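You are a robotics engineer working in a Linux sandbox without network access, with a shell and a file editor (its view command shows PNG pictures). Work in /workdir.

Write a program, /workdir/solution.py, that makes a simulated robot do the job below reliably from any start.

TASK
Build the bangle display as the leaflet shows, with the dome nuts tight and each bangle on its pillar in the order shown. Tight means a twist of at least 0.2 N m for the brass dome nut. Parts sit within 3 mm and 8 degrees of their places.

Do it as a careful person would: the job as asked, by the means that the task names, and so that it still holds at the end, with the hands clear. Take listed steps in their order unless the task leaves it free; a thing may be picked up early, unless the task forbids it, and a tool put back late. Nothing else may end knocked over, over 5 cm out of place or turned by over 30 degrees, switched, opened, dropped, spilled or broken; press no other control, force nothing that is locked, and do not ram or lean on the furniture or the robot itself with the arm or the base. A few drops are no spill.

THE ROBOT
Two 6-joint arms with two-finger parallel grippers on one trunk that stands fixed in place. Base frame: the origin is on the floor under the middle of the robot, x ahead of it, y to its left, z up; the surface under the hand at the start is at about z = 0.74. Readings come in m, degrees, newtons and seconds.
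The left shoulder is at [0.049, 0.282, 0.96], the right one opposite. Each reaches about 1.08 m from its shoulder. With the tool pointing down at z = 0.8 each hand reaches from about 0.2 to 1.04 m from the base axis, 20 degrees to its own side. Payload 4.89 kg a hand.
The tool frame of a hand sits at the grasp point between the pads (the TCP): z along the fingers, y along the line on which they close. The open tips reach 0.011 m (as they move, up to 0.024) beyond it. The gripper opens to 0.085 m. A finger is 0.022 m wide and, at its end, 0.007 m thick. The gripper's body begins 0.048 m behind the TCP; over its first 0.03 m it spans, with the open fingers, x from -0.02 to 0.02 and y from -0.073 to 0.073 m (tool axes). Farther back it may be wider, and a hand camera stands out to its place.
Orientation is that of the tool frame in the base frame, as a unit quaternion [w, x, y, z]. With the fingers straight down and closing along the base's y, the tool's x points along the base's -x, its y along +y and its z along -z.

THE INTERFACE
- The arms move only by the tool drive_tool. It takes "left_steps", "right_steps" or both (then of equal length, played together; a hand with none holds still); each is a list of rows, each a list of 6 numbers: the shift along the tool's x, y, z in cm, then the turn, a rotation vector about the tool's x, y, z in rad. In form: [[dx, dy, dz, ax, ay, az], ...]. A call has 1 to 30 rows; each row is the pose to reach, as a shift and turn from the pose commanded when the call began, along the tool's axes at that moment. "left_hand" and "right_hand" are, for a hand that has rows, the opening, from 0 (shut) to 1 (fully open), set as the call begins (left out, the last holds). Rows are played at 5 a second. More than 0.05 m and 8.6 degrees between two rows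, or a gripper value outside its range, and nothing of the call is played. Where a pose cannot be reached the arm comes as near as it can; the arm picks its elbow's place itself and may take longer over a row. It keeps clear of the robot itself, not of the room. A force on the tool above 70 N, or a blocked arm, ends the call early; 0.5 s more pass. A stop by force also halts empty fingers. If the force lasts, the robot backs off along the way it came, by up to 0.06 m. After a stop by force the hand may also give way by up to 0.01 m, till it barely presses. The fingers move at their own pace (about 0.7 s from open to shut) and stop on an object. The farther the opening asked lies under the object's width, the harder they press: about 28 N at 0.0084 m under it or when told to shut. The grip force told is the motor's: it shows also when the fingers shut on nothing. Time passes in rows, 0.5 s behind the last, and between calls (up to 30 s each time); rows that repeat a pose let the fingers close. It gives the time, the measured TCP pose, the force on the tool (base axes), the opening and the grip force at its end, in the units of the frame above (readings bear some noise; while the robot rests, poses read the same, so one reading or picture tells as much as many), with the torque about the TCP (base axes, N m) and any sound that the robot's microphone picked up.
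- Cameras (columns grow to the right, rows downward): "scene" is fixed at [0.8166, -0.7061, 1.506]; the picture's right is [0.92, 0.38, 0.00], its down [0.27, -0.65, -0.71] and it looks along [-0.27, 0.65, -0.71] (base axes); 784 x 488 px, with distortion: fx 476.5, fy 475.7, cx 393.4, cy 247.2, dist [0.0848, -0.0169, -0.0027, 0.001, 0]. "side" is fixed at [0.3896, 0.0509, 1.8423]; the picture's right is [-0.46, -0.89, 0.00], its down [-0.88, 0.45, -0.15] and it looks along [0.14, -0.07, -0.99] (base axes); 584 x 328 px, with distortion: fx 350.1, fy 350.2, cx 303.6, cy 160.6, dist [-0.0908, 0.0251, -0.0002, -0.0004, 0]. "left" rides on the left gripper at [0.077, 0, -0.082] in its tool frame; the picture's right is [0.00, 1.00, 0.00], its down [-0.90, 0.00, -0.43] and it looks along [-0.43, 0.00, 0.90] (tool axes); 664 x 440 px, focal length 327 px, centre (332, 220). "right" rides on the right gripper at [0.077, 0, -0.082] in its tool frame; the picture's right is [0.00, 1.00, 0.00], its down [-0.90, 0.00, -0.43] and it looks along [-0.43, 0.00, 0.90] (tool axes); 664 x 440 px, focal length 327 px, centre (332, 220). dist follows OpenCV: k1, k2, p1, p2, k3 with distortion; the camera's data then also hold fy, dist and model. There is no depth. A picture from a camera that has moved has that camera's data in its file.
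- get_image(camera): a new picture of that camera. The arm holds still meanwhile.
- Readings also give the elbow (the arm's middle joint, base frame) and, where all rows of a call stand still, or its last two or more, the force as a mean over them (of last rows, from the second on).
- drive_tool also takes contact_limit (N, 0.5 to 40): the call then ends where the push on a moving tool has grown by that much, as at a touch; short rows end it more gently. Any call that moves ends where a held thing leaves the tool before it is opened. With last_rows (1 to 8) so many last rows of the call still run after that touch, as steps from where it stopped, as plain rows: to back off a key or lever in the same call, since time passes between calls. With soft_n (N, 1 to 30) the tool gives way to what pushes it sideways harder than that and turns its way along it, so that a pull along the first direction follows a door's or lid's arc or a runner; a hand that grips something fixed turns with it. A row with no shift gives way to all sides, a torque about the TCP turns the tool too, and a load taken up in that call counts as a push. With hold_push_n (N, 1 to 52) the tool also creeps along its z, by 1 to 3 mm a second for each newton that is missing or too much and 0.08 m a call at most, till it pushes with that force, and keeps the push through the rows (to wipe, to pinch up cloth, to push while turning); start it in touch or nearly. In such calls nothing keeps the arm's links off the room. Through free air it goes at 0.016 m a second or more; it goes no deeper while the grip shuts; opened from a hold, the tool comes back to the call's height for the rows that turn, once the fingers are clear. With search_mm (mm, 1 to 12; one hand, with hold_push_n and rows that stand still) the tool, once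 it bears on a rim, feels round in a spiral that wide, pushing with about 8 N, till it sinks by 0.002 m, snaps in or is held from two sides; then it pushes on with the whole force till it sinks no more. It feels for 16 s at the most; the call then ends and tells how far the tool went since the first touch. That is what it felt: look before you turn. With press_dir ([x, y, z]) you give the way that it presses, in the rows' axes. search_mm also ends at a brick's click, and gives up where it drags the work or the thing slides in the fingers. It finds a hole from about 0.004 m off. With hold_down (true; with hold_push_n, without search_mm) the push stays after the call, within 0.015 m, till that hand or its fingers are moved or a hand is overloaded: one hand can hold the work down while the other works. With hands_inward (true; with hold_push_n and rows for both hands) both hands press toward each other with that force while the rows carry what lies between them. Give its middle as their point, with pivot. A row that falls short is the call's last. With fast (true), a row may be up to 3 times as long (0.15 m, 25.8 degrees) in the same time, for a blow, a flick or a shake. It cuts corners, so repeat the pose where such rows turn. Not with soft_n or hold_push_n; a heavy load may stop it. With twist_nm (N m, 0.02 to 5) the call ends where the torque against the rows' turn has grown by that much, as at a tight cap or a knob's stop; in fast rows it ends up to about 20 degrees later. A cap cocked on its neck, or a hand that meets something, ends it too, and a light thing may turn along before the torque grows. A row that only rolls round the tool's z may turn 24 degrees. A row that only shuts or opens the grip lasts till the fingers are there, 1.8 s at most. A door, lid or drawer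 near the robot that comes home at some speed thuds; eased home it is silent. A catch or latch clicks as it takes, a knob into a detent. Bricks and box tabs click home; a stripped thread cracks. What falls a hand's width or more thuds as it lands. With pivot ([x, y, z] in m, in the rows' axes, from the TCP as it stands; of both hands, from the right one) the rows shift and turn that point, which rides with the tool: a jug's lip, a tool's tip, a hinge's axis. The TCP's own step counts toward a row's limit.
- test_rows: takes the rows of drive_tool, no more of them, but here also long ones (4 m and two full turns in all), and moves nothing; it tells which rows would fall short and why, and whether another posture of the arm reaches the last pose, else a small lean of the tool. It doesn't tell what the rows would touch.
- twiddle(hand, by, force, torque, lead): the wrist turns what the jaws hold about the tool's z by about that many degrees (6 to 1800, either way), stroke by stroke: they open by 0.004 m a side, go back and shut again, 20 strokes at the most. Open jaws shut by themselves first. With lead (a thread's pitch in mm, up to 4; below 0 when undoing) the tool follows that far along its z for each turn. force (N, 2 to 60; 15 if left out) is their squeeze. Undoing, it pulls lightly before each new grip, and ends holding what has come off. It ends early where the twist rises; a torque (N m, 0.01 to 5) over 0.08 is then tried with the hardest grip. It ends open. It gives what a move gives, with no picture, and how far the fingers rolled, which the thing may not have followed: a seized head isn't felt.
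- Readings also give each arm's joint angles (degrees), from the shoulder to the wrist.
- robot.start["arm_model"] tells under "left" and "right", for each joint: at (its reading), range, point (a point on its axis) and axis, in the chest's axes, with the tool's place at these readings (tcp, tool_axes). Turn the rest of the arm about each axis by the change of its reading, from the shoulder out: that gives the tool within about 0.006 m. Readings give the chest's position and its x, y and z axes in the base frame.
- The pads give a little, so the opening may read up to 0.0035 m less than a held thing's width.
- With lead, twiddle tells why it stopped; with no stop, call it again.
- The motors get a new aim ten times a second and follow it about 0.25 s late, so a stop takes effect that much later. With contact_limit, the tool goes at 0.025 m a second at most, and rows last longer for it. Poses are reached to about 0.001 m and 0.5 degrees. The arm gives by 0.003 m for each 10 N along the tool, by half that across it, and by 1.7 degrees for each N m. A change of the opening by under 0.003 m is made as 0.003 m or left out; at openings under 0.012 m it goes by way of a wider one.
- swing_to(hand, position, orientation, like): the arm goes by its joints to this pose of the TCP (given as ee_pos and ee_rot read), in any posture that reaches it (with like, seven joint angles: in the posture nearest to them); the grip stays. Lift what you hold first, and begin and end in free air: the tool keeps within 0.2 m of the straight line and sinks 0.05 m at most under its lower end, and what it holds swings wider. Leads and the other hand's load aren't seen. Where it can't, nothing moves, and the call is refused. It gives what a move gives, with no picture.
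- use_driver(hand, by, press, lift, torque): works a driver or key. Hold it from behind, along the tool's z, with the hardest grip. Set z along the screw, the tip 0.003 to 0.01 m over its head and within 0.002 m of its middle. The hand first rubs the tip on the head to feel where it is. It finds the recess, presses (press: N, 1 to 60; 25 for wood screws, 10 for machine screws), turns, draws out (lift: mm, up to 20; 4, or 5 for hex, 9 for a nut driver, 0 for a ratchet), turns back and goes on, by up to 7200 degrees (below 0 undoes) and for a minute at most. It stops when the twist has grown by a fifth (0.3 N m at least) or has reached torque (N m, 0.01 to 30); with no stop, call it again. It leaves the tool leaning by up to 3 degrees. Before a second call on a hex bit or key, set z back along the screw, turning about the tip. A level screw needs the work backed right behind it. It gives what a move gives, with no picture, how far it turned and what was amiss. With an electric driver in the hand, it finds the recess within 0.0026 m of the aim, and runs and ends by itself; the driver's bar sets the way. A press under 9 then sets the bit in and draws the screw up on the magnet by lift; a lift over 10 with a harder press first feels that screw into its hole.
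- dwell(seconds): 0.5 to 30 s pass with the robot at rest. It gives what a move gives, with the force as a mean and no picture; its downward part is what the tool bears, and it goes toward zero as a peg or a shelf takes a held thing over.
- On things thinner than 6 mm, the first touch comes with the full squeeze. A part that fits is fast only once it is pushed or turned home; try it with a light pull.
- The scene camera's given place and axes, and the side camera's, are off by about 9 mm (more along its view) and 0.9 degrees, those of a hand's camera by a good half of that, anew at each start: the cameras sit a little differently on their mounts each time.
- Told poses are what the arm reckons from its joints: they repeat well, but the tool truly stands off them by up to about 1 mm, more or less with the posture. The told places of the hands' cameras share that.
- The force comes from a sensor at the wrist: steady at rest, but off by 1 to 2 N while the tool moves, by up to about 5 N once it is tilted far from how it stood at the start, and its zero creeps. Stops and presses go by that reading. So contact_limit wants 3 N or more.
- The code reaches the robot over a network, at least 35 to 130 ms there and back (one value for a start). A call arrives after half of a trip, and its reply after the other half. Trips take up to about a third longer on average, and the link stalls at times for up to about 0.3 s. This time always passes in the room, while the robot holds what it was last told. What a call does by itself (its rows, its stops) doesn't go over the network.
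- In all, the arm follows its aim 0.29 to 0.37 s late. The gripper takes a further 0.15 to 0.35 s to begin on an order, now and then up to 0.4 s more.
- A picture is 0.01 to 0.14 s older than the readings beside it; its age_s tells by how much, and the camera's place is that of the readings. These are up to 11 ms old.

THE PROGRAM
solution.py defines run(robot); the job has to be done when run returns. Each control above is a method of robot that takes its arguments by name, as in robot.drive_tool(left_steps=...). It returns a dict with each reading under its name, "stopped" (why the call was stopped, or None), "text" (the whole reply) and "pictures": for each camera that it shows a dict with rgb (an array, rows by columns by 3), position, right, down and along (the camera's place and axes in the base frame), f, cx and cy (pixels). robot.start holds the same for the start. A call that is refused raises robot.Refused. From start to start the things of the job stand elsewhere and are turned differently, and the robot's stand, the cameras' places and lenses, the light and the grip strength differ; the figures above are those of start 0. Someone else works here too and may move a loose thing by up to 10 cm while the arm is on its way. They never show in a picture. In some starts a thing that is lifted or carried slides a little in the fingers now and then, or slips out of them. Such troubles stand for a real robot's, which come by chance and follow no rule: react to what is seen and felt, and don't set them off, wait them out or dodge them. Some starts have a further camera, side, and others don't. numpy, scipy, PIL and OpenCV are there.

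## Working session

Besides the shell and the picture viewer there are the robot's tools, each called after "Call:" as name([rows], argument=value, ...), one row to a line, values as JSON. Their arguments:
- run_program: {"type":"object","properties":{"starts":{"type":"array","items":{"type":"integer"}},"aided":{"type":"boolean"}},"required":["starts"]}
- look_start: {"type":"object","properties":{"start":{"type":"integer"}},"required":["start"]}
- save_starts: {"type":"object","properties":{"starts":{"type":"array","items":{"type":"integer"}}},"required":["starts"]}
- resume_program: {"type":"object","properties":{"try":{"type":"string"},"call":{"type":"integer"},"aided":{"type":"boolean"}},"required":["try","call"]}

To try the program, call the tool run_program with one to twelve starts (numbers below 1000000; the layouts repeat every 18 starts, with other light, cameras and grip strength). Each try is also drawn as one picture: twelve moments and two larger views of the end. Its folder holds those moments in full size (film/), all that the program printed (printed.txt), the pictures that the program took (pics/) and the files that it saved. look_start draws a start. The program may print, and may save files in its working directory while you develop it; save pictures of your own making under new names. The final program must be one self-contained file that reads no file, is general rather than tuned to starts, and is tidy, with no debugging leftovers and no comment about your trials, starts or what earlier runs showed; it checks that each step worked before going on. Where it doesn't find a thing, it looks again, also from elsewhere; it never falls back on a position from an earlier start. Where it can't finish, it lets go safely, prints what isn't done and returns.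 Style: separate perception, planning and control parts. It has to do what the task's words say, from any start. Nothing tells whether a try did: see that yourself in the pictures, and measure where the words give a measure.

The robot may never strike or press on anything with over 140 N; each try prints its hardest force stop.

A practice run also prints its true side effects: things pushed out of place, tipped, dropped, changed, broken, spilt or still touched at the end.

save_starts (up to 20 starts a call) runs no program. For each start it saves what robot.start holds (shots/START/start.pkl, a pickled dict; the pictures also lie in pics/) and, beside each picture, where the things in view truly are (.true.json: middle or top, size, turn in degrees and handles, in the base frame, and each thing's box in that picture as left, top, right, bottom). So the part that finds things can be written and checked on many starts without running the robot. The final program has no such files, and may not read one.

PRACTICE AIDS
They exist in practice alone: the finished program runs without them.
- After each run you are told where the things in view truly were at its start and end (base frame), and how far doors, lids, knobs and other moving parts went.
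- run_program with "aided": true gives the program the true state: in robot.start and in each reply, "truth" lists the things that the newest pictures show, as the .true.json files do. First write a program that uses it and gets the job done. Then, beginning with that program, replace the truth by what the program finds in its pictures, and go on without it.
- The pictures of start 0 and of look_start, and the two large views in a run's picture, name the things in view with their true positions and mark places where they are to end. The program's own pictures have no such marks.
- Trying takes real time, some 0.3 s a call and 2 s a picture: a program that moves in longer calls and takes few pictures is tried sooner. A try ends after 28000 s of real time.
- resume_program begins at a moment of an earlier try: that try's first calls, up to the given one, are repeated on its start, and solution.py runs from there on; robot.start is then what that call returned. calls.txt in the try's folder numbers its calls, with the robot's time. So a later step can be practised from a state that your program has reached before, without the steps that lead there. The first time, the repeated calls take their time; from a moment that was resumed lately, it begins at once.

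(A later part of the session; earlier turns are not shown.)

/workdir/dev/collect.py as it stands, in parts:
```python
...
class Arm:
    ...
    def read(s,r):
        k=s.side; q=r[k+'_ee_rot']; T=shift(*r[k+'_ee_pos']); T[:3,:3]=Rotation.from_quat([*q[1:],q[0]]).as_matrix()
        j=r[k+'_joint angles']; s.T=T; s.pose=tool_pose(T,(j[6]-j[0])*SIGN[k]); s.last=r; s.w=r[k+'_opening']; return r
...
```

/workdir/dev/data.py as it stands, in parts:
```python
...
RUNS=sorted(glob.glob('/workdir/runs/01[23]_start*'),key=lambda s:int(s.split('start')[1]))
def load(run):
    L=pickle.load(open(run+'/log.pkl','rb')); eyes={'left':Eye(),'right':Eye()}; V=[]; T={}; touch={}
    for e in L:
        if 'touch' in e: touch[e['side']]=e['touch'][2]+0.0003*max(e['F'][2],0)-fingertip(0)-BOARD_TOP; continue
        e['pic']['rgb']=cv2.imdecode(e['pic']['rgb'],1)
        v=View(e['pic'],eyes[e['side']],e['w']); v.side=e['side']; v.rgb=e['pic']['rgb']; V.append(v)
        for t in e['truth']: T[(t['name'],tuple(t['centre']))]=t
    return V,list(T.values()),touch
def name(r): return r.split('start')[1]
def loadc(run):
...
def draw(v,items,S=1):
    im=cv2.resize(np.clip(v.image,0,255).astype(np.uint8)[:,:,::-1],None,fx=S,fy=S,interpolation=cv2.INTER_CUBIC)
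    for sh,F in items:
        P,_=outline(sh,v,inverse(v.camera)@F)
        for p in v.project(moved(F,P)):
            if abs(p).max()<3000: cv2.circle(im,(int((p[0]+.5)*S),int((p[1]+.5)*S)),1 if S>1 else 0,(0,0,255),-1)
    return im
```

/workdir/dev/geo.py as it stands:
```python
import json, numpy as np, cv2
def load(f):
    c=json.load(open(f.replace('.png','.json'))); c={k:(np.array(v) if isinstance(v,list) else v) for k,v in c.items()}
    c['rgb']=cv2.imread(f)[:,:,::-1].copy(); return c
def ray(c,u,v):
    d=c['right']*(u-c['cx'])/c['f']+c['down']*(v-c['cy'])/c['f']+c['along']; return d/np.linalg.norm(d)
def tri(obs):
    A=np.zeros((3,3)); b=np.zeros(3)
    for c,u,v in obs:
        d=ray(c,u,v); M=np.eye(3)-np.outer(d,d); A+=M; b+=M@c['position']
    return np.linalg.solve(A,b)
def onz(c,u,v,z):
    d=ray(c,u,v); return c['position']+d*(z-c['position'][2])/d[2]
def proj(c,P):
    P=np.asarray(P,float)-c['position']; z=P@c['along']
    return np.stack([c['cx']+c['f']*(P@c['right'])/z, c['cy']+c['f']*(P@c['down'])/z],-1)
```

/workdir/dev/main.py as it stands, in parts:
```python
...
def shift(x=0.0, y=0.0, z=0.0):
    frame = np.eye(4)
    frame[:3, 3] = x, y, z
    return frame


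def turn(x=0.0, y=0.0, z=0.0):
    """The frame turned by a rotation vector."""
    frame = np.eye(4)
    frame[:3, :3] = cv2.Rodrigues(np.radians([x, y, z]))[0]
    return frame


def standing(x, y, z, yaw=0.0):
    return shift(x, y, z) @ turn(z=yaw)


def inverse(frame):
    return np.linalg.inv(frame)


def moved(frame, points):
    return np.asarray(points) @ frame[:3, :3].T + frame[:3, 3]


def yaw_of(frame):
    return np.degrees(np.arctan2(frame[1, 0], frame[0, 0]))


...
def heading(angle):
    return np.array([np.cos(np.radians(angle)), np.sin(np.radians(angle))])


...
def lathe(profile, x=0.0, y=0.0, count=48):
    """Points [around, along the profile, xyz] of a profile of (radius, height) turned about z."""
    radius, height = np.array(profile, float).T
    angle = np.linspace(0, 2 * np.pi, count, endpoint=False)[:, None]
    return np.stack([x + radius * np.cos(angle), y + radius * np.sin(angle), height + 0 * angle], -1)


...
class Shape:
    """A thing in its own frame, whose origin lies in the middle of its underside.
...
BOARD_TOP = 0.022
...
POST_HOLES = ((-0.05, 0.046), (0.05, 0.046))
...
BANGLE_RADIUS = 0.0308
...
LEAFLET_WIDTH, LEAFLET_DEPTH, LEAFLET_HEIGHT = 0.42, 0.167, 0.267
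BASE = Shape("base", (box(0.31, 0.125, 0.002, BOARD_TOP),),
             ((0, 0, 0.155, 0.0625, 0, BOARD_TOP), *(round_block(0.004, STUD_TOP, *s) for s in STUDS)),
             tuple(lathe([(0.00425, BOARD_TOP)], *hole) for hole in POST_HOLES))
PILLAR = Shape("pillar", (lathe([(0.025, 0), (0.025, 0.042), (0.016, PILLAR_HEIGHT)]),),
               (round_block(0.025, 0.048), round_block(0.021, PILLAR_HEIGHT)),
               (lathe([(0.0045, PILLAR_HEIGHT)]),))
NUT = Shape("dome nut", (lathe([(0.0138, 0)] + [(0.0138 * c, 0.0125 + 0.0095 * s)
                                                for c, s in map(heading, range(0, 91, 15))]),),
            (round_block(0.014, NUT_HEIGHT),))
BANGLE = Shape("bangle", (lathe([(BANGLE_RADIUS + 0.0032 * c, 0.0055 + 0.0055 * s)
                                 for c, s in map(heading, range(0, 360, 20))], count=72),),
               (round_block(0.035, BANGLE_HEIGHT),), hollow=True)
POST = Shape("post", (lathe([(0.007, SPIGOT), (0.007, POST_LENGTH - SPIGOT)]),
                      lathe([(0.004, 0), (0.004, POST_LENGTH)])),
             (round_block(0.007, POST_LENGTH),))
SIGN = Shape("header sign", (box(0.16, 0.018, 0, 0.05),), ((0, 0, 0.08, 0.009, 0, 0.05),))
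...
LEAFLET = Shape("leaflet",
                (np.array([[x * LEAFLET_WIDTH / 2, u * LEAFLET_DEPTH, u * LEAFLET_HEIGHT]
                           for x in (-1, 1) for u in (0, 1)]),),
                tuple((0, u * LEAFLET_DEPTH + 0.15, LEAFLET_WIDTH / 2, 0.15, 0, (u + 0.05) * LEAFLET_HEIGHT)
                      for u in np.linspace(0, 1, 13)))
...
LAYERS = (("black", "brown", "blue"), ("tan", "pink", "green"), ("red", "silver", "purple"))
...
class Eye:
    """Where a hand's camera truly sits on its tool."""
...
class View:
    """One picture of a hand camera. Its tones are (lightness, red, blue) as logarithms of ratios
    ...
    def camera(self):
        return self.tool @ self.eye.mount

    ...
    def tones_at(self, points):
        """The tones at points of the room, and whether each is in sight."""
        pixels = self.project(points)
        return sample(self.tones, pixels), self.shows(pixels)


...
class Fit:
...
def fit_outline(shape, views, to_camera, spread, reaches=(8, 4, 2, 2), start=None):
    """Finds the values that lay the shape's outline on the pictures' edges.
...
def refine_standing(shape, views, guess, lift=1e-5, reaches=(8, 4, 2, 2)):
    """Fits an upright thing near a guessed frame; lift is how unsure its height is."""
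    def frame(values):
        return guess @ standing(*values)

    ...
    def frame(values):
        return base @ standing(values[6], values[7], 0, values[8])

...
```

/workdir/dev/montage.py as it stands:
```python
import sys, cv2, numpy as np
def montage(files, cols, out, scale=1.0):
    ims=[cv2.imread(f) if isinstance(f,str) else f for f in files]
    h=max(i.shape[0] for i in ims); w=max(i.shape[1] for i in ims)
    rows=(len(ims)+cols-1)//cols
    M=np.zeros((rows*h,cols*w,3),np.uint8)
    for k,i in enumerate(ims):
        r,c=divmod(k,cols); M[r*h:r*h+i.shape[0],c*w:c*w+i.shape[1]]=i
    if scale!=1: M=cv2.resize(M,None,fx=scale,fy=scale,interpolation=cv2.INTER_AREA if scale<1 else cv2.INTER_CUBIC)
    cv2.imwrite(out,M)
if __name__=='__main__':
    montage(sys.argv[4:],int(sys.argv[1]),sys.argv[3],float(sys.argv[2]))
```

```bash
cd /workdir/src; cat > e_find.py <<'E'
# =====================================================================================
# Perception: finding things on the table
# =====================================================================================

# Tones of the materials as (lightness, red, blue) and the spread of their hue.
COLOURS = {
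    "table": (-0.1, 0.0, 0.0, 0.04), "wood": (-0.42, 0.33, -0.27, 0.10), "cream": (-0.05, 0.10, 0.01, 0.035),
    "brass": (-0.35, 0.3, -0.95, 0.35), "black": (-1.35, 0.06, 0.0, 0.12), "tan": (-0.45, 0.35, -0.34, 0.12),
    "red": (-1.02, 0.89, 0.06, 0.25), "brown": (-0.9, 0.30, -0.12, 0.10), "pink": (-0.36, 0.44, 0.24, 0.14),
    "silver": (-0.1, 0.05, 0.11, 0.045), "blue": (-0.84, -0.19, 0.65, 0.22),
    "green": (-0.42, -0.39, -0.51, 0.2), "purple": (-0.95, 0.47, 0.72, 0.22),
}
BANGLE_COLOURS = [colour for layer in LAYERS for colour in layer]
WORK_AREA = ((0.3, -0.75), (1.2, 0.75))


def likeness(tones, colour):
    """From 0 to 1, how well the tones go with a colour; "any" is all that isn't the table."""
    if colour == "any":
        return 1 - likeness(np.maximum(tones, [-9, -9, -9]) * [0.6, 1, 1], "table")
    light, red, blue, spread = COLOURS[colour]
    hue = ((tones[..., 1] - red) ** 2 + (tones[..., 2] - blue) ** 2) / spread ** 2
    return np.exp(-0.5 * (hue + ((tones[..., 0] - light) / 0.5) ** 2))


@dataclass(frozen=True)
class Pattern:
    """What a thing looks like from above at some heights: a rounded box, or a ring, of one colour."""
    colour: str
    heights: tuple
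    half_length: float = 0.0
    half_width: float = 0.0
    radius: float = 0.0
    step: float = 0.002
    yaws: tuple = (0.0,)


PATTERNS = {
    BASE: Pattern("wood", (BOARD_TOP,), 0.155, 0.0625, step=0.004, yaws=tuple(range(-180, 0, 3))),
    PILLAR: Pattern("cream", (0.02, 0.04), radius=0.025),
    NUT: Pattern("brass", (0.012,), radius=0.0135),
    BANGLE: Pattern("any", (0.007,), radius=BANGLE_RADIUS),
    POST: Pattern("black", tuple(np.linspace(0.025, 0.16, 7)), radius=0.007),
    SIGN: Pattern("wood", (0.05,), 0.08, 0.009, yaws=tuple(range(-180, 0, 4))),
    LEAFLET: Pattern("any", (0.0,), LEAFLET_WIDTH / 2, 0.02, step=0.004, yaws=tuple(range(-120, -59, 2))),
}


def level_grid(area, step):
    (x0, y0), (x1, y1) = area
    return np.stack(np.meshgrid(np.arange(x0, x1, step), np.arange(y0, y1, step), indexing="ij"), -1)


def level_map(views, grid, z, colour):
    """The colour's likeness over a level grid, averaged over the views, and where any view sees."""
    points = np.dstack([grid, np.full(grid.shape[:2], z)])
    total, weight = np.zeros((2,) + grid.shape[:2], np.float32)
    for view in views:
        tones, shown = view.tones_at(points)
        rays = np.float32(points - view.camera[:3, 3])
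        steepness = shown * rays[..., 2] ** 2 / np.sum(rays ** 2, -1)
        total += steepness ** 3 * likeness(tones, colour)
        weight += steepness ** 3
    return total / np.maximum(weight, 1e-6), np.float32(weight > 0.02)


def pattern_masks(shape, yaw):
    """The cells that a thing covers, and a band of cells around it."""
    pattern = PATTERNS[shape]
    half = int((np.hypot(pattern.half_length, 2 * pattern.half_width) + pattern.radius) / pattern.step) + 7
    cells = np.stack(np.mgrid[-half:half + 1, -half:half + 1], -1) * pattern.step
    x, y = cells @ heading(yaw), cells @ heading(yaw + 90)
    if shape is LEAFLET:
        y = y - pattern.half_width
    distance = np.hypot(np.maximum(np.abs(x) - pattern.half_length, 0),
                        np.maximum(np.abs(y) - pattern.half_width, 0)) - pattern.radius
    if shape.hollow:
        distance = np.abs(distance) - 0.003
    band = (distance > 1.5 * pattern.step) & (distance < 5.5 * pattern.step)
    if shape is LEAFLET:
        return np.float32(distance <= 0), np.float32(band & (y < 0)) * np.float32(1 + 4 * (y > -pattern.half_width))
    return np.float32(distance <= 0), np.float32(band)


def candidates(shape, views, area, floor, colour=None, count=6):
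    """The frames where a thing's pattern stands out most, the best first, with their contrast."""
    pattern = PATTERNS[shape]
    grid = level_grid(area, pattern.step)
    maps = [level_map(views, grid, floor + height, colour or pattern.colour) for height in pattern.heights]
    value, seen = np.mean([v * s for v, s in maps], 0), np.mean([s for _, s in maps], 0)

    def mean_under(mask):
        share = cv2.filter2D(seen, -1, mask / mask.sum(), borderType=cv2.BORDER_CONSTANT)
        total = cv2.filter2D(value, -1, mask / mask.sum(), borderType=cv2.BORDER_CONSTANT)
        return total / np.maximum(share, 0.01), share

    contrasts = []
    for yaw in pattern.yaws:
        (inside, share), (around, share_around) = map(mean_under, pattern_masks(shape, yaw))
        contrasts.append((inside - around) * np.minimum(np.minimum(share, share_around) / 0.7, 1))
    contrast, best_yaw = np.max(contrasts, 0), np.argmax(contrasts, 0)
    found = []
    for _ in range(count):
        cell = np.unravel_index(contrast.argmax(), contrast.shape)
        if contrast[cell] < 0.15:
            break
        found.append((standing(*grid[cell], floor, pattern.yaws[best_yaw[cell]]), contrast[cell]))
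        contrast[np.linalg.norm(grid - grid[cell], axis=-1) < 0.025] = 0
    return found


E
cd /workdir; cat > dev/t.py <<'E'
from data import *
import time
from collections import defaultdict
S=defaultdict(lambda:[[],[],[],[],[]])
for r in RUNS:
    V,T,B=loadc(r); V=V[2:]
    for sh,col,key in [(BASE,None,'base'),(PILLAR,None,'pillar'),(POST,None,'post'),(SIGN,None,'header'),(NUT,None,'nut'),(LEAFLET,None,'leaflet')]+[(BANGLE,c,c+' ') for c in BANGLE_COLOURS]:
        t0=time.time(); C=candidates(sh,V if sh is not BASE else V[:1],WORK_AREA,0.74,col,5); t0=time.time()-t0
        tr=[t for t in T if key in t['name'] and (sh is not BANGLE or 'bangle' in t['name'])]
        if sh in (NUT,LEAFLET):
            if sh is NUT: print(name(r),key,[('%.2f %.2f'%(c,refine_standing(sh,V,F).support)) for F,c in C],end=' ')
            else: print([((F[:2,3]-B[:2,3]).round(2),round(yaw_of(F)),round(float(c),2)) for F,c in C[:2]])
            continue
        hit=0
        for F,c in C:
            f=refine_standing(sh,V,F); d=min(np.linalg.norm(f.frame[:2,3]-t['centre'][:2]) for t in tr); d0=min(np.linalg.norm(F[:2,3]-t['centre'][:2]) for t in tr)
            if d0<0.02: S[key][0].append(c); S[key][1].append(f.support); S[key][4].append(d*1000); hit+=1
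            elif d>0.02: S[key][2].append(c); S[key][3].append(f.support)
        if hit!=len(tr): print('MISS',name(r),key)
print(t0)
for k,a in S.items(): print(k.ljust(8),'true c %.2f sup %.2f'%(min(a[0]),min(a[1])),'false c %.2f sup %.2f'%(max(a[2]+[0]),max(a[3]+[0])),'err %.1f'%max(a[4]))
E
time python3 dev/t.py
```

```text
0 nut ['0.62 0.85', '0.61 0.92', '0.61 0.90', '0.57 0.48', '0.28 0.76'] [(array([0.25, 0.07]), -88, 0.84), (array([-0.06, -0.03]), -94, 0.73)]
6 nut ['0.68 0.92', '0.64 0.94', '0.63 0.98', '0.41 0.52', '0.36 0.73'] [(array([ 0.25, -0.03]), -96, 0.88), (array([ 0.25, -0.05]), -94, 0.75)]
10 nut ['0.67 0.79', '0.63 0.93', '0.63 0.88', '0.55 0.66', '0.25 0.61'] [(array([0.23, 0.  ]), -96, 0.87), (array([ 0.22, -0.02]), -94, 0.74)]
19 nut ['0.65 0.92', '0.62 0.89', '0.62 0.91', '0.51 0.80', '0.29 0.84'] [(array([0.26, 0.03]), -92, 0.81), (array([-0.07,  0.05]), -88, 0.72)]
20 nut ['0.63 0.63', '0.62 0.69', '0.60 0.73', '0.21 0.64'] [(array([0.25, 0.13]), -92, 0.83), (array([0.25, 0.15]), -94, 0.72)]
21 nut ['0.73 0.97', '0.73 0.92', '0.66 0.94', '0.33 0.65'] [(array([0.26, 0.01]), -90, 0.79), (array([-0.06, -0.04]), -90, 0.73)]
22 nut ['0.63 0.94', '0.62 0.93', '0.58 0.93', '0.57 0.59', '0.30 0.71'] [(array([ 0.27, -0.05]), -92, 0.78), (array([-0.06,  0.04]), -90, 0.75)]
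23 nut ['0.70 0.95', '0.64 0.97', '0.63 0.97', '0.47 0.53', '0.36 0.77'] [(array([ 0.28, -0.  ]), -88, 0.84), (array([0.28, 0.02]), -90, 0.71)]
25 nut ['0.62 0.98', '0.60 0.91', '0.58 0.94', '0.55 0.59', '0.28 0.65'] [(array([ 0.25, -0.03]), -96, 0.84), (array([-0.06, -0.04]), -90, 0.72)]
26 nut ['0.68 0.73', '0.57 0.70', '0.55 0.65', '0.51 0.67', '0.26 0.83'] [(array([0.26, 0.03]), -86, 0.78), (array([-0.06,  0.04]), -90, 0.72)]
27 nut ['0.70 0.97', '0.65 0.92', '0.62 0.82', '0.32 0.52', '0.18 0.60'] [(array([0.27, 0.01]), -96, 0.8), (array([-0.06, -0.05]), -84, 0.71)]
30 nut ['0.69 0.68', '0.66 0.61', '0.63 0.59', '0.40 0.75', '0.27 0.59'] [(array([ 0.23, -0.04]), -92, 0.78), (array([-0.06, -0.04]), -90, 0.74)]
MISS 31 pillar
31 nut ['0.69 0.81', '0.66 0.79', '0.59 0.91', '0.54 0.72', '0.30 0.64'] [(array([0.29, 0.01]), -94, 0.84), (array([0.29, 0.03]), -98, 0.73)]
34 nut ['0.63 0.74', '0.59 0.81', '0.58 0.82', '0.28 0.59'] [(array([0.28, 0.03]), -94, 0.86), (array([ 0.28, -0.  ]), -92, 0.75)]
35 nut ['0.71 0.96', '0.67 0.97', '0.65 1.00', '0.33 0.67', '0.28 0.64'] [(array([0.27, 0.04]), -88, 0.8), (array([-0.06, -0.04]), -86, 0.73)]
0.6232044696807861
base     true c 0.85 sup 0.52 false c 0.74 sup 0.67 err 1.5
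pillar   true c 0.30 sup 0.42 false c 0.27 sup 0.41 err 16.8
post     true c 0.35 sup 0.54 false c 0.26 sup 0.63 err 2.7
header   true c 0.79 sup 0.64 false c 0.69 sup 0.75 err 2.7
black    true c 0.56 sup 0.75 false c 0.20 sup 0.83 err 1.3
brown    true c 0.50 sup 0.55 false c 0.25 sup 0.84 err 4.0
blue     true c 0.66 sup 0.74 false c 0.00 sup 0.00 err 1.3
tan      true c 0.60 sup 0.58 false c 0.27 sup 0.53 err 2.4
pink     true c 0.65 sup 0.63 false c 0.00 sup 0.00 err 1.7
green    true c 0.58 sup 0.73 false c 0.16 sup 0.64 err 2.1
red      true c 0.53 sup 0.70 false c 0.00 sup 0.00 err 2.0
silver   true c 0.69 sup 0.55 false c 0.21 sup 0.65 err 2.2
purple   true c 0.53 sup 0.52 false c 0.00 sup 0.00 err 2.4
real	4m50.036s
user	5m2.004s
sys	0m4.924s
```

```bash
cd /workdir; ls src; cat > dev/t.py <<'E'
from data import *
ims=[]
for r in RUNS:
    if name(r) not in ('31','0','22','26'): continue
    V,T,B=loadc(r); V=V[2:]
    print(name(r),'nut',[(F[:2,3].round(2),round(float(c),2)) for F,c in candidates(NUT,V,WORK_AREA,0.74,None,5)])
    print('  pil',[(F[:2,3].round(2),round(float(c),2)) for F,c in candidates(PILLAR,V,WORK_AREA,0.74,None,5)],[t['centre'][:2] for t in T if 'pillar' in t['name']])
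    g=level_grid(((0.35,-0.75),(1.1,0.55)),0.002)
    for z,c in ((0.802,'cream'),(0.752,'brass')):
        m,s=level_map(V,g,z,c); ims.append(cv2.cvtColor(np.uint8(255*m*s+40*(1-s)),cv2.COLOR_GRAY2BGR))
montage(ims,2,'v/a.png',1)
E
python3 dev/t.py
```

```text
__pycache__
a_head.py
b_shapes.py
c_view.py
d_fit.py
e_find.py
0 nut [(array([ 0.51, -0.01]), 0.62), (array([ 0.46, -0.02]), 0.61), (array([0.47, 0.05]), 0.61), (array([ 0.72, -0.67]), 0.57), (array([ 0.7 , -0.65]), 0.28)]
  pil [(array([ 0.48, -0.19]), 0.69), (array([ 0.59, -0.23]), 0.58), (array([ 0.83, -0.17]), 0.53), (array([1.18, 0.33]), 0.23), (array([ 1.02, -0.73]), 0.23)] [[0.485, -0.192], [0.592, -0.232], [0.826, -0.171]]
22 nut [(array([ 0.59, -0.14]), 0.63), (array([ 0.6 , -0.08]), 0.62), (array([ 0.52, -0.29]), 0.58), (array([ 0.82, -0.72]), 0.57), (array([ 0.8 , -0.71]), 0.3)]
  pil [(array([ 0.59, -0.22]), 0.6), (array([ 0.75, -0.26]), 0.59), (array([ 0.93, -0.35]), 0.55), (array([ 0.95, -0.37]), 0.25), (array([ 0.91, -0.09]), 0.24)] [[0.594, -0.22], [0.748, -0.255], [0.93, -0.353]]
26 nut [(array([ 0.91, -0.02]), 0.68), (array([ 0.6, -0.1]), 0.57), (array([0.61, 0.  ]), 0.55), (array([ 0.87, -0.72]), 0.51), (array([ 0.85, -0.71]), 0.26)]
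  pil [(array([ 0.61, -0.21]), 0.66), (array([ 0.81, -0.27]), 0.6), (array([ 0.9 , -0.25]), 0.57), (array([ 1.06, -0.73]), 0.27), (array([ 1.06, -0.65]), 0.22)] [[0.607, -0.207], [0.898, -0.251], [0.809, -0.27]]
31 nut [(array([ 0.74, -0.01]), 0.69), (array([ 0.69, -0.02]), 0.66), (array([0.45, 0.02]), 0.59), (array([ 0.73, -0.67]), 0.54), (array([ 0.71, -0.65]), 0.3)]
  pil [(array([0.71, 0.11]), 0.62), (array([ 0.73, -0.4 ]), 0.54), (array([ 0.45, -0.06]), 0.52), (array([ 0.71, -0.38]), 0.3), (array([0.79, 0.14]), 0.24)] [[0.726, -0.392], [0.447, -0.059], [0.714, 0.105]]
```

View /workdir/v/a.png

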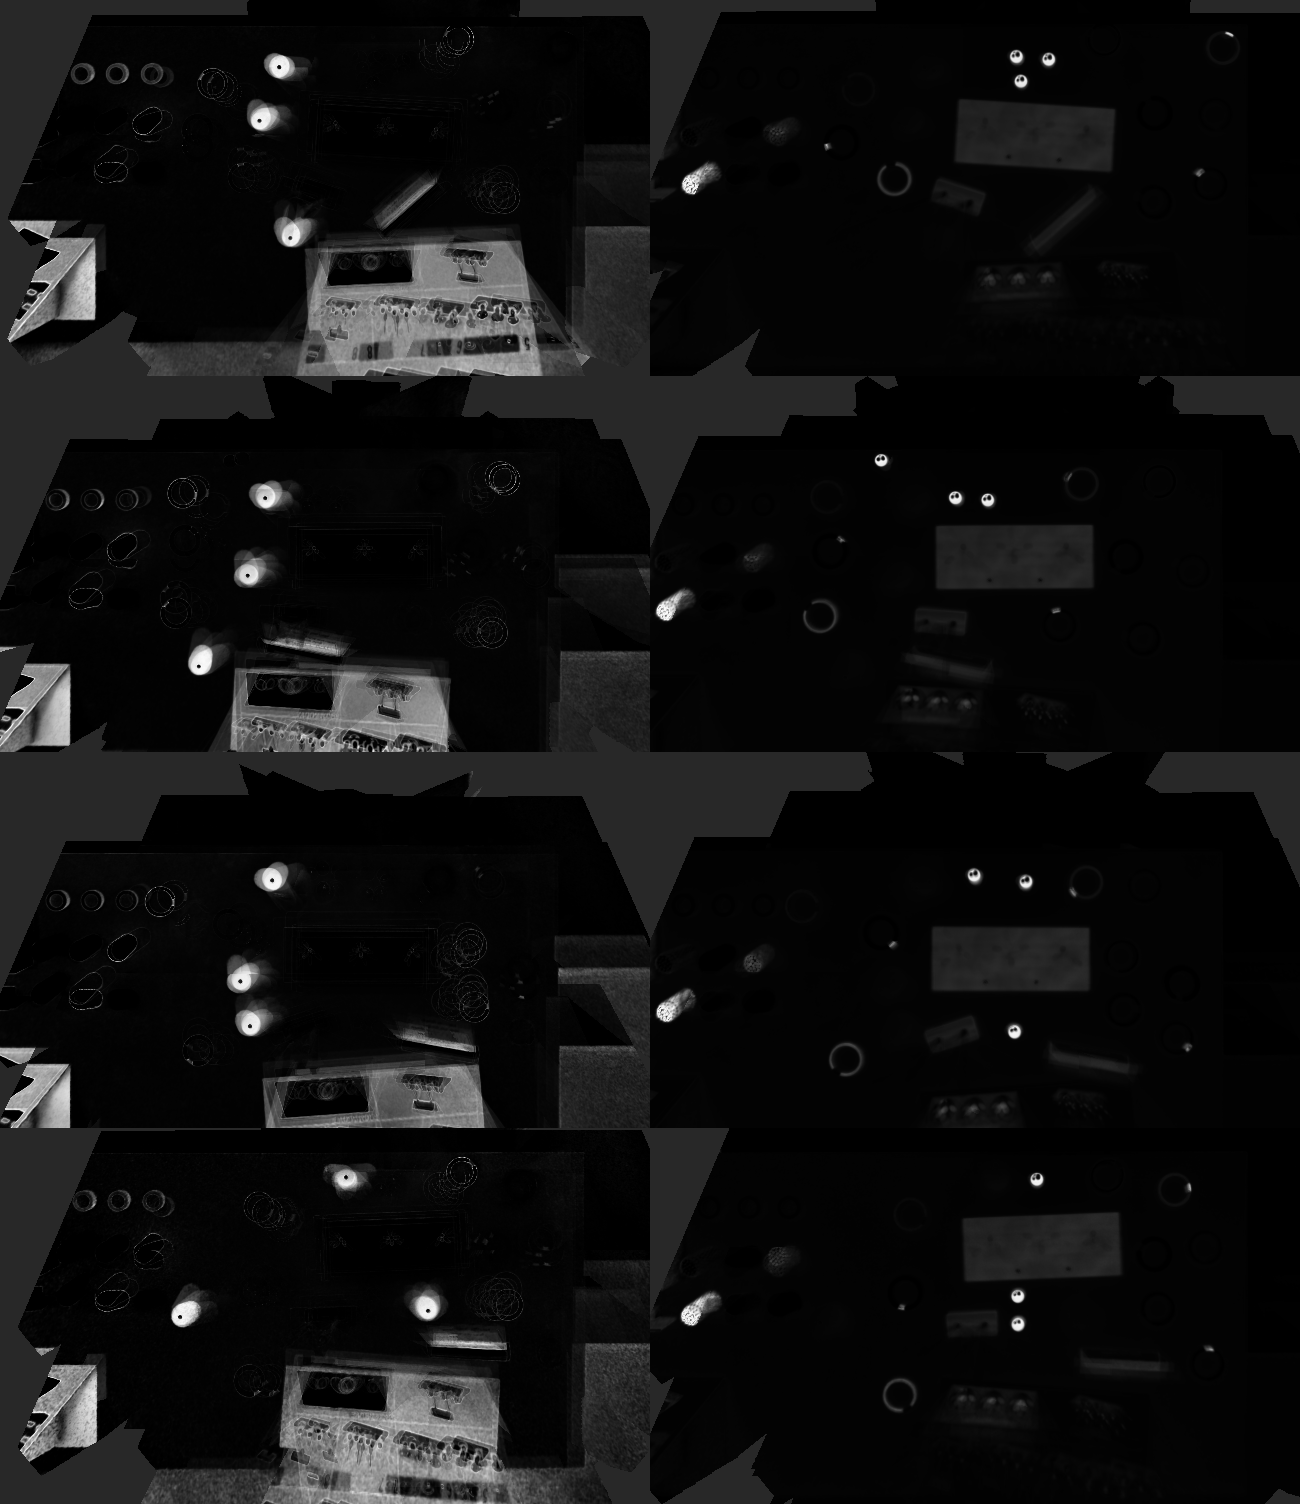

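```bash
cd /workdir/src; python3 - <<'E'
s=open('e_find.py').read()
s=s.replace('"brass": (-0.35, 0.3, -0.95, 0.35)','"brass": (-0.35, 0.3, -1.0, 0.33)')
s=s.replace('likeness(np.maximum(tones, [-9, -9, -9]) * [0.6, 1, 1], "table")','likeness(tones * np.float32([0.6, 1, 1]), "table")')
s=s.replace('''        contrast[np.linalg.norm(grid - grid[cell], axis=-1) < 0.025] = 0
''','''        span = max(2 * pattern.radius, pattern.half_length, 0.03)
        contrast[np.linalg.norm(grid - grid[cell], axis=-1) < span] = 0
''')
s+='''def area_around(frame, reach_x, reach_y=None):
    half = np.array([reach_x, reach_y or reach_x])
    return frame[:2, 3] - half, frame[:2, 3] + half


def find_base(views, floor):
    """The base's frame, with the post holes on its +y side, or None."""
    def hole_lightness(frame):
        holes = moved(frame, [[*hole, BOARD_TOP] for hole in POST_HOLES])
        return np.mean([t[0] for view in views for t, shown in zip(*view.tones_at(holes)) if shown] or [0])

    for guess, contrast in candidates(BASE, views, WORK_AREA, floor, count=1):
        if contrast > 0.55:
            return min((refine_standing(BASE, views, guess @ turn(z=spin), reaches=(14, 8, 4, 2)).frame
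                        for spin in (0, 180)), key=hole_lightness)
    return None


def clasp_turn(views, frame):
    """By how much a bangle's clasp lies off the frame's x: it is the arc that least matches the band."""
    top = moved(frame, lathe([(BANGLE_RADIUS + dr, 0.0098) for dr in (-0.001, 0, 0.001)], count=180))
    total, weight = np.zeros((2, 180))
    for view in views:
        tones, shown = view.tones_at(top)
        tones, shown = tones.mean(1), shown.all(1)
        if shown.mean() > 0.5:
            off = (tones - np.median(tones[shown], 0)) * [0.15, 1, 1]
            sharpness = shown / np.linalg.norm(view.camera[:3, 3] - frame[:3, 3]) ** 4
            off = np.linalg.norm(off, axis=1)
            total += sharpness * np.minimum(off / np.percentile(off[shown], 95), 1)
            weight += sharpness
    oddness = np.where(weight > 0, total / np.maximum(weight, 1e-9), 0.3)
    arc = np.clip(7.5 - np.abs(np.arange(-10, 11)), 0, 3)
    return 2.0 * np.argmax(np.convolve(np.r_[oddness[-10:], oddness, oddness[:10]], arc, "valid"))


def fit_in_hand(shape, view, expected, grip_point):
    """A held thing's frame in the tool's frame. Between the pads it can only slide and pitch."""
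    pivot = shift(*moved(expected, grip_point))

    def frame(values):
        return pivot @ shift(*values[:3]) @ turn(*values[3:]) @ inverse(pivot) @ expected

    def fit_from(x, z, pitch):
        return fit_outline(shape, [view], lambda _, values: inverse(view.eye.mount) @ frame(values),
                           [0.003, 0.0005, 0.003, 0.4, 1.5 if shape is NUT else 4, 0.4],
                           (10, 6, 3, 2, 2), [x, 0, z, 0, pitch, 0])

    best = fit_from(0, 0, 0)
    if best.support < 0.8:
        others = [fit_from(x, z, pitch) for x in (-0.006, 0, 0.006) for z in (0, 0.008) for pitch in (-12, 0, 12)]
        best = max([best] + others, key=lambda fit: fit.support * fit.seen * (1.1 if fit is best else 1))
    best.frame = frame(best.values)
    return best


'''
open('e_find.py','w').write(s)
E
cd /workdir; cat >> dev/data.py <<'E'
import geo
def old(f,w):
    e=Eye(); e.mount=pickle.load(open('/workdir/dev/cal.pkl','rb'))['0','left'][0]; return View(geo.load('/workdir/runs/'+f+'_left.png'),e,w)
E
ls runs/006_start0/pics runs/011_start0/pics | grep left.png | tr '\n' ' '; cat > dev/t.py <<'E'
from data import *
ims=[]
flip=turn(y=180)
for f,sh,w,ztcp,g in [('010_start0/pics/065',None,0,0,0),('010_start0/pics/070',BANGLE,0.068,0.0204,0.0055),('010_start0/pics/072',BANGLE,0.068,0.0204,0.0055),('010_start0/pics/086',POST,.014,0.134,.128),('010_start0/pics/089',POST,.014,0.134,.128),('010_start0/pics/105',POST,.014,0.134,.128),('010_start0/pics/109',POST,.014,0.134,.128)][1:]+[('006_start0/pics/0%d'%k,s,w,z,g) for k,s,w,z,g in EXTRA] if 0 else []: pass
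L=[('010_start0/pics/065',BANGLE,0.068,0.0204,0.0055),('010_start0/pics/070',BANGLE,0.068,0.0204,0.0055),('010_start0/pics/086',POST,.014,0.134,.128),('010_start0/pics/089',POST,.014,0.134,.128),('010_start0/pics/105',POST,.014,0.134,.128),('010_start0/pics/109',POST,.014,0.134,.128)]
p6=sorted(f[5:-9] for f in glob.glob('runs/006_start0/pics/*left.png'))[1:]; p11=sorted(f[5:-9] for f in glob.glob('runs/011_start0/pics/*left.png'))
print(p6,p11)
for f,sh,w,z,g in L:
    v=old(f,w); r=fit_in_hand(sh,v,shift(z=z)@flip,[0,0,g]); print(f,r.values[:3]*1000,r.values[3:],'%.2f %d'%(r.support,r.seen),r.frame[:3,3]*1000, clasp_turn([v],v.tool@r.frame) if sh is BANGLE else '')
    im=draw(v,[(sh,v.tool@r.frame)],2); im[cv2.resize(v.free,None,fx=2,fy=2)==0,0]=120; ims.append(im[280:880,430:880])
montage(ims,3,'v/a.png')
E
python3 dev/t.py
```

```text
000_left.png 010_left.png 013_left.png 017_left.png 019_left.png 023_left.png 026_left.png 029_left.png 033_left.png 037_left.png 040_left.png 043_left.png 046_left.png 119_left.png 121_left.png 124_left.png 127_left.png 130_left.png 133_left.png 135_left.png 138_left.png 141_left.png ['006_start0/pics/010', '006_start0/pics/013', '006_start0/pics/017', '006_start0/pics/019', '006_start0/pics/023', '006_start0/pics/026', '006_start0/pics/029', '006_start0/pics/033', '006_start0/pics/037', '006_start0/pics/040', '006_start0/pics/043', '006_start0/pics/046'] ['011_start0/pics/119', '011_start0/pics/121', '011_start0/pics/124', '011_start0/pics/127', '011_start0/pics/130', '011_start0/pics/133', '011_start0/pics/135', '011_start0/pics/138', '011_start0/pics/141']
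010_start0/pics/065 [ 2.079  0.377 -0.714] [ 0.072 -0.065 -0.   ] 0.83 206 [ 2.073  0.371 19.686] 180.0
010_start0/pics/070 [ 2.32   0.294 -0.989] [-0.036  0.041  0.   ] 0.84 204 [ 2.324  0.298 19.411] 180.0
010_start0/pics/086 [-1.978  0.245  2.143] [-0.145  0.179  0.004] 0.97 87 [ -1.577   0.569 136.142] 
010_start0/pics/089 [-2.719  0.244  2.799] [-0.158  0.601  0.007] 0.99 89 [ -1.376   0.597 136.792] 
010_start0/pics/105 [-1.834  0.254  2.083] [-0.066 -0.076  0.004] 0.99 87 [ -2.005   0.403 136.083] 
010_start0/pics/109 [-3.227  0.207  2.929] [-0.115  0.554  0.008] 0.99 87 [ -1.989   0.464 136.923] 
```

View /workdir/v/a.png

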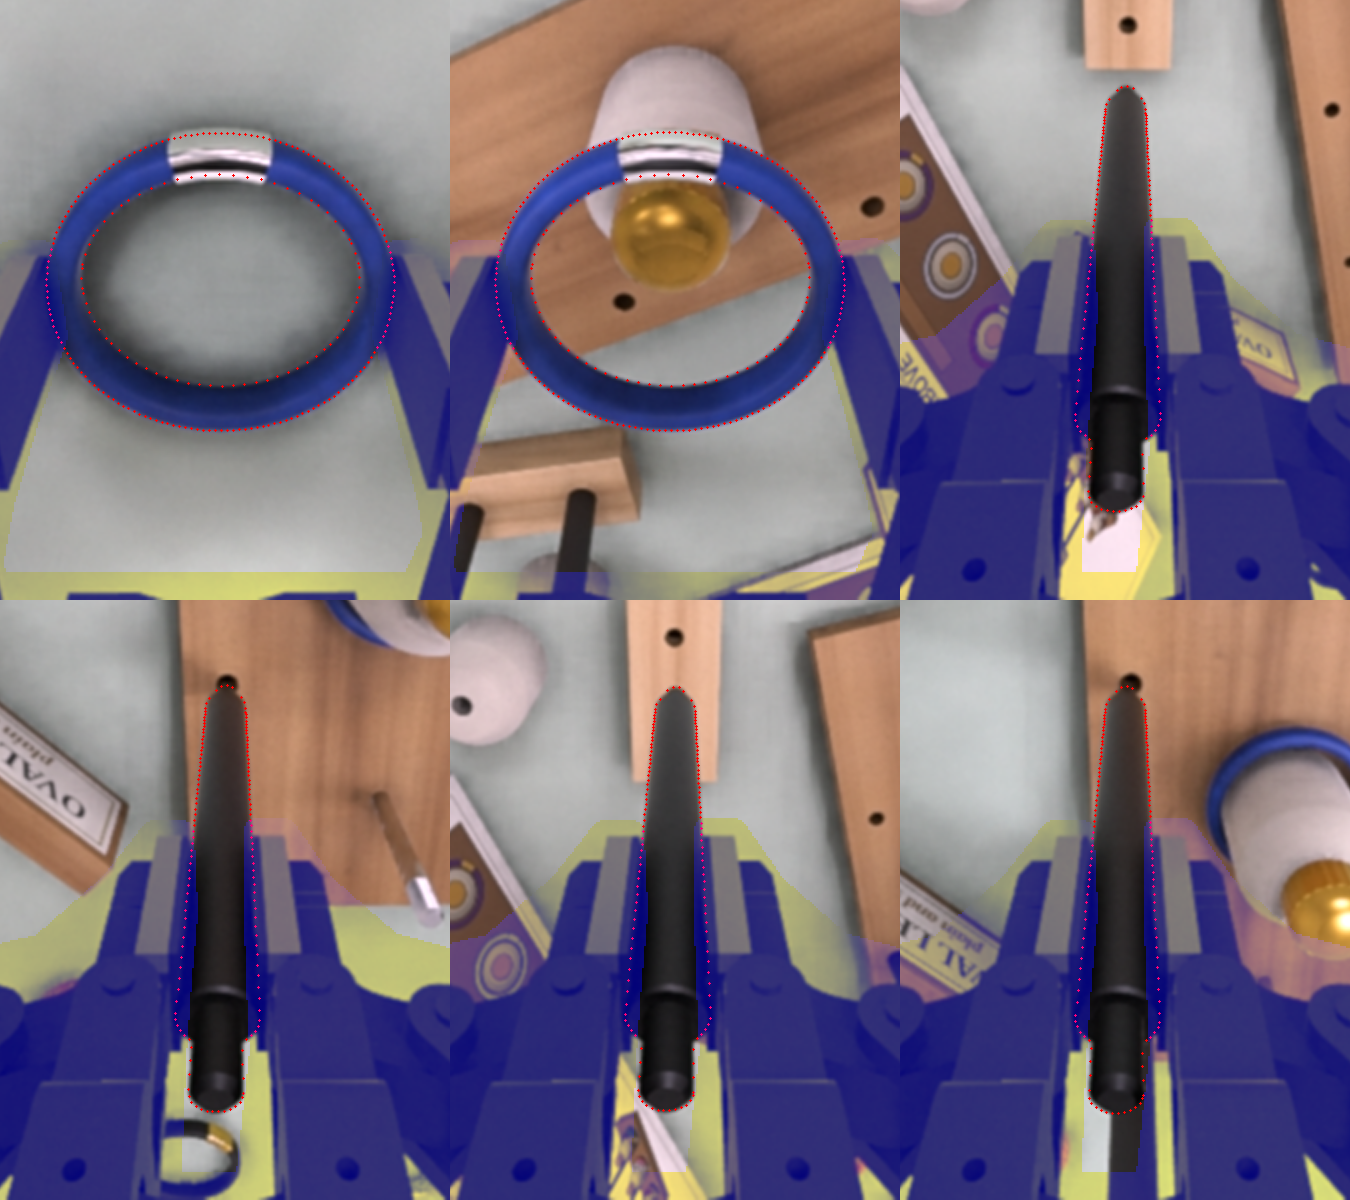

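```bash
cd /workdir; cat > dev/t.py <<'E'
from data import *
import main
flip=turn(y=180)
for rs,ch,rb in [(4,0,7),(4,1,7),(4,1.5,7),(3.9,1,7),(3.8,1,7),(3.75,1.2,7),(4,2,7)]:
    rs/=1000; ch/=1000; rb/=1000
    P=Shape('post',(lathe([(rb,.014),(rb,.149)]),lathe([(rs-ch,0),(rs,ch),(rs,.163-ch),(rs-ch,.163)])),())
    o=[]
    for f in ('086','089','105','109'):
        v=old('010_start0/pics/'+f,.014); r=fit_in_hand(P,v,shift(z=.1342)@flip,[0,0,.128]); o.append('x%.1f z%.1f p%.2f tip%.1f s%.2f'%(r.values[0]*1000,r.values[2]*1000,r.values[4],r.frame[0,3]*1000,r.support))
    print(rs,ch,o)
ims=[]
for f,sh,w,g in [('006_start0/pics/013',PILLAR,.05,.03),('006_start0/pics/017',PILLAR,.05,.03),('006_start0/pics/019',PILLAR,.05,.03),('006_start0/pics/033',NUT,.028,.007),('006_start0/pics/037',NUT,.028,.007),('011_start0/pics/127',SIGN,.018,.03),('011_start0/pics/130',SIGN,.018,.03),('011_start0/pics/133',SIGN,.018,.03)]:
    v=old(f,w)
    if f[-3:] in ('013','033','127'): z=v.tool[2,3]-0.7405
    r=fit_in_hand(sh,v,shift(z=z)@flip,[0,0,g]); print(f,round(z,4),r.values[:3]*1000,r.values[3:],'%.2f %d'%(r.support,r.seen),r.frame[:3,3]*1000)
    im=draw(v,[(sh,v.tool@r.frame)],2); ims.append(im[(80 if sh is SIGN else 330):,460:850][:550])
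montage(ims,4,'v/a.png')
E
python3 dev/t.py
```

```text
0.004 0.0 ['x-2.0 z2.0 p0.19 tip-1.6 s0.97', 'x-2.7 z2.6 p0.58 tip-1.4 s0.99', 'x-1.9 z1.9 p-0.07 tip-2.0 s1.00', 'x-3.2 z2.7 p0.45 tip-2.2 s0.95']
0.004 0.001 ['x-2.1 z1.3 p0.47 tip-1.0 s0.98', 'x-2.7 z1.8 p0.80 tip-0.9 s0.97', 'x-1.9 z1.2 p0.19 tip-1.5 s1.00', 'x-3.1 z1.9 p0.58 tip-1.8 s0.95']
0.004 0.0015 ['x-2.2 z1.0 p0.64 tip-0.8 s0.99', 'x-2.7 z1.4 p0.77 tip-1.0 s0.95', 'x-2.0 z0.9 p0.37 tip-1.2 s0.99', 'x-3.0 z1.3 p0.57 tip-1.7 s0.97']
0.0039 0.001 ['x-1.6 z0.8 p0.33 tip-0.9 s0.99', 'x-2.5 z1.5 p0.62 tip-1.1 s0.94', 'x-1.5 z0.8 p0.07 tip-1.4 s1.00', 'x-3.0 z1.7 p0.65 tip-1.6 s0.97']
0.0038 0.001 ['x-1.6 z0.8 p0.38 tip-0.8 s0.98', 'x-2.3 z1.2 p0.36 tip-1.5 s0.94', 'x-1.5 z0.7 p0.15 tip-1.2 s0.98', 'x-2.5 z1.1 p0.06 tip-2.4 s0.94']
0.00375 0.0012 ['x-1.8 z0.7 p0.51 tip-0.7 s0.94', 'x-2.5 z1.3 p0.75 tip-0.8 s0.91', 'x-1.7 z0.7 p0.31 tip-1.0 s0.95', 'x-2.6 z1.0 p0.24 tip-2.1 s0.94']
0.004 0.002 ['x-2.4 z0.7 p0.81 tip-0.6 s0.99', 'x-2.9 z1.1 p0.84 tip-1.0 s0.98', 'x-2.2 z0.6 p0.51 tip-1.1 s0.99', 'x-2.9 z0.7 p0.18 tip-2.5 s0.94']
006_start0/pics/013 0.041 [-0.872 -0.625  0.573] [ 0.059  0.054 -0.007] 0.81 177 [-0.843 -0.656 41.592]
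006_start0/pics/017 0.041 [-0.797  0.254  0.574] [0.223 0.061 0.011] 0.87 176 [-0.766  0.137 41.594]
006_start0/pics/019 0.041 [-0.907  0.311  0.559] [ 0.222 -0.159 -0.003] 0.86 176 [-0.99   0.195 41.578]
006_start0/pics/033 0.0596 [-0.888 -0.621  1.262] [ 0.016 -0.079  0.001] 0.97 62 [-0.898 -0.623 60.824]
006_start0/pics/037 0.0596 [-0.879 -0.361 -4.377] [-0.013  0.092 -0.001] 0.38 65 [-0.868 -0.359 55.185]
011_start0/pics/127 0.0519 [0.469 0.197 1.445] [ 0.07   0.211 -0.127] 0.99 164 [ 0.579  0.16  53.375]
011_start0/pics/130 0.0519 [0.41  0.296 0.681] [ 0.107  0.293 -0.096] 0.99 165 [ 0.563  0.24  52.611]
011_start0/pics/133 0.0519 [0.493 0.275 0.791] [ 0.071  0.207 -0.027] 0.96 163 [ 0.601  0.238 52.721]
```

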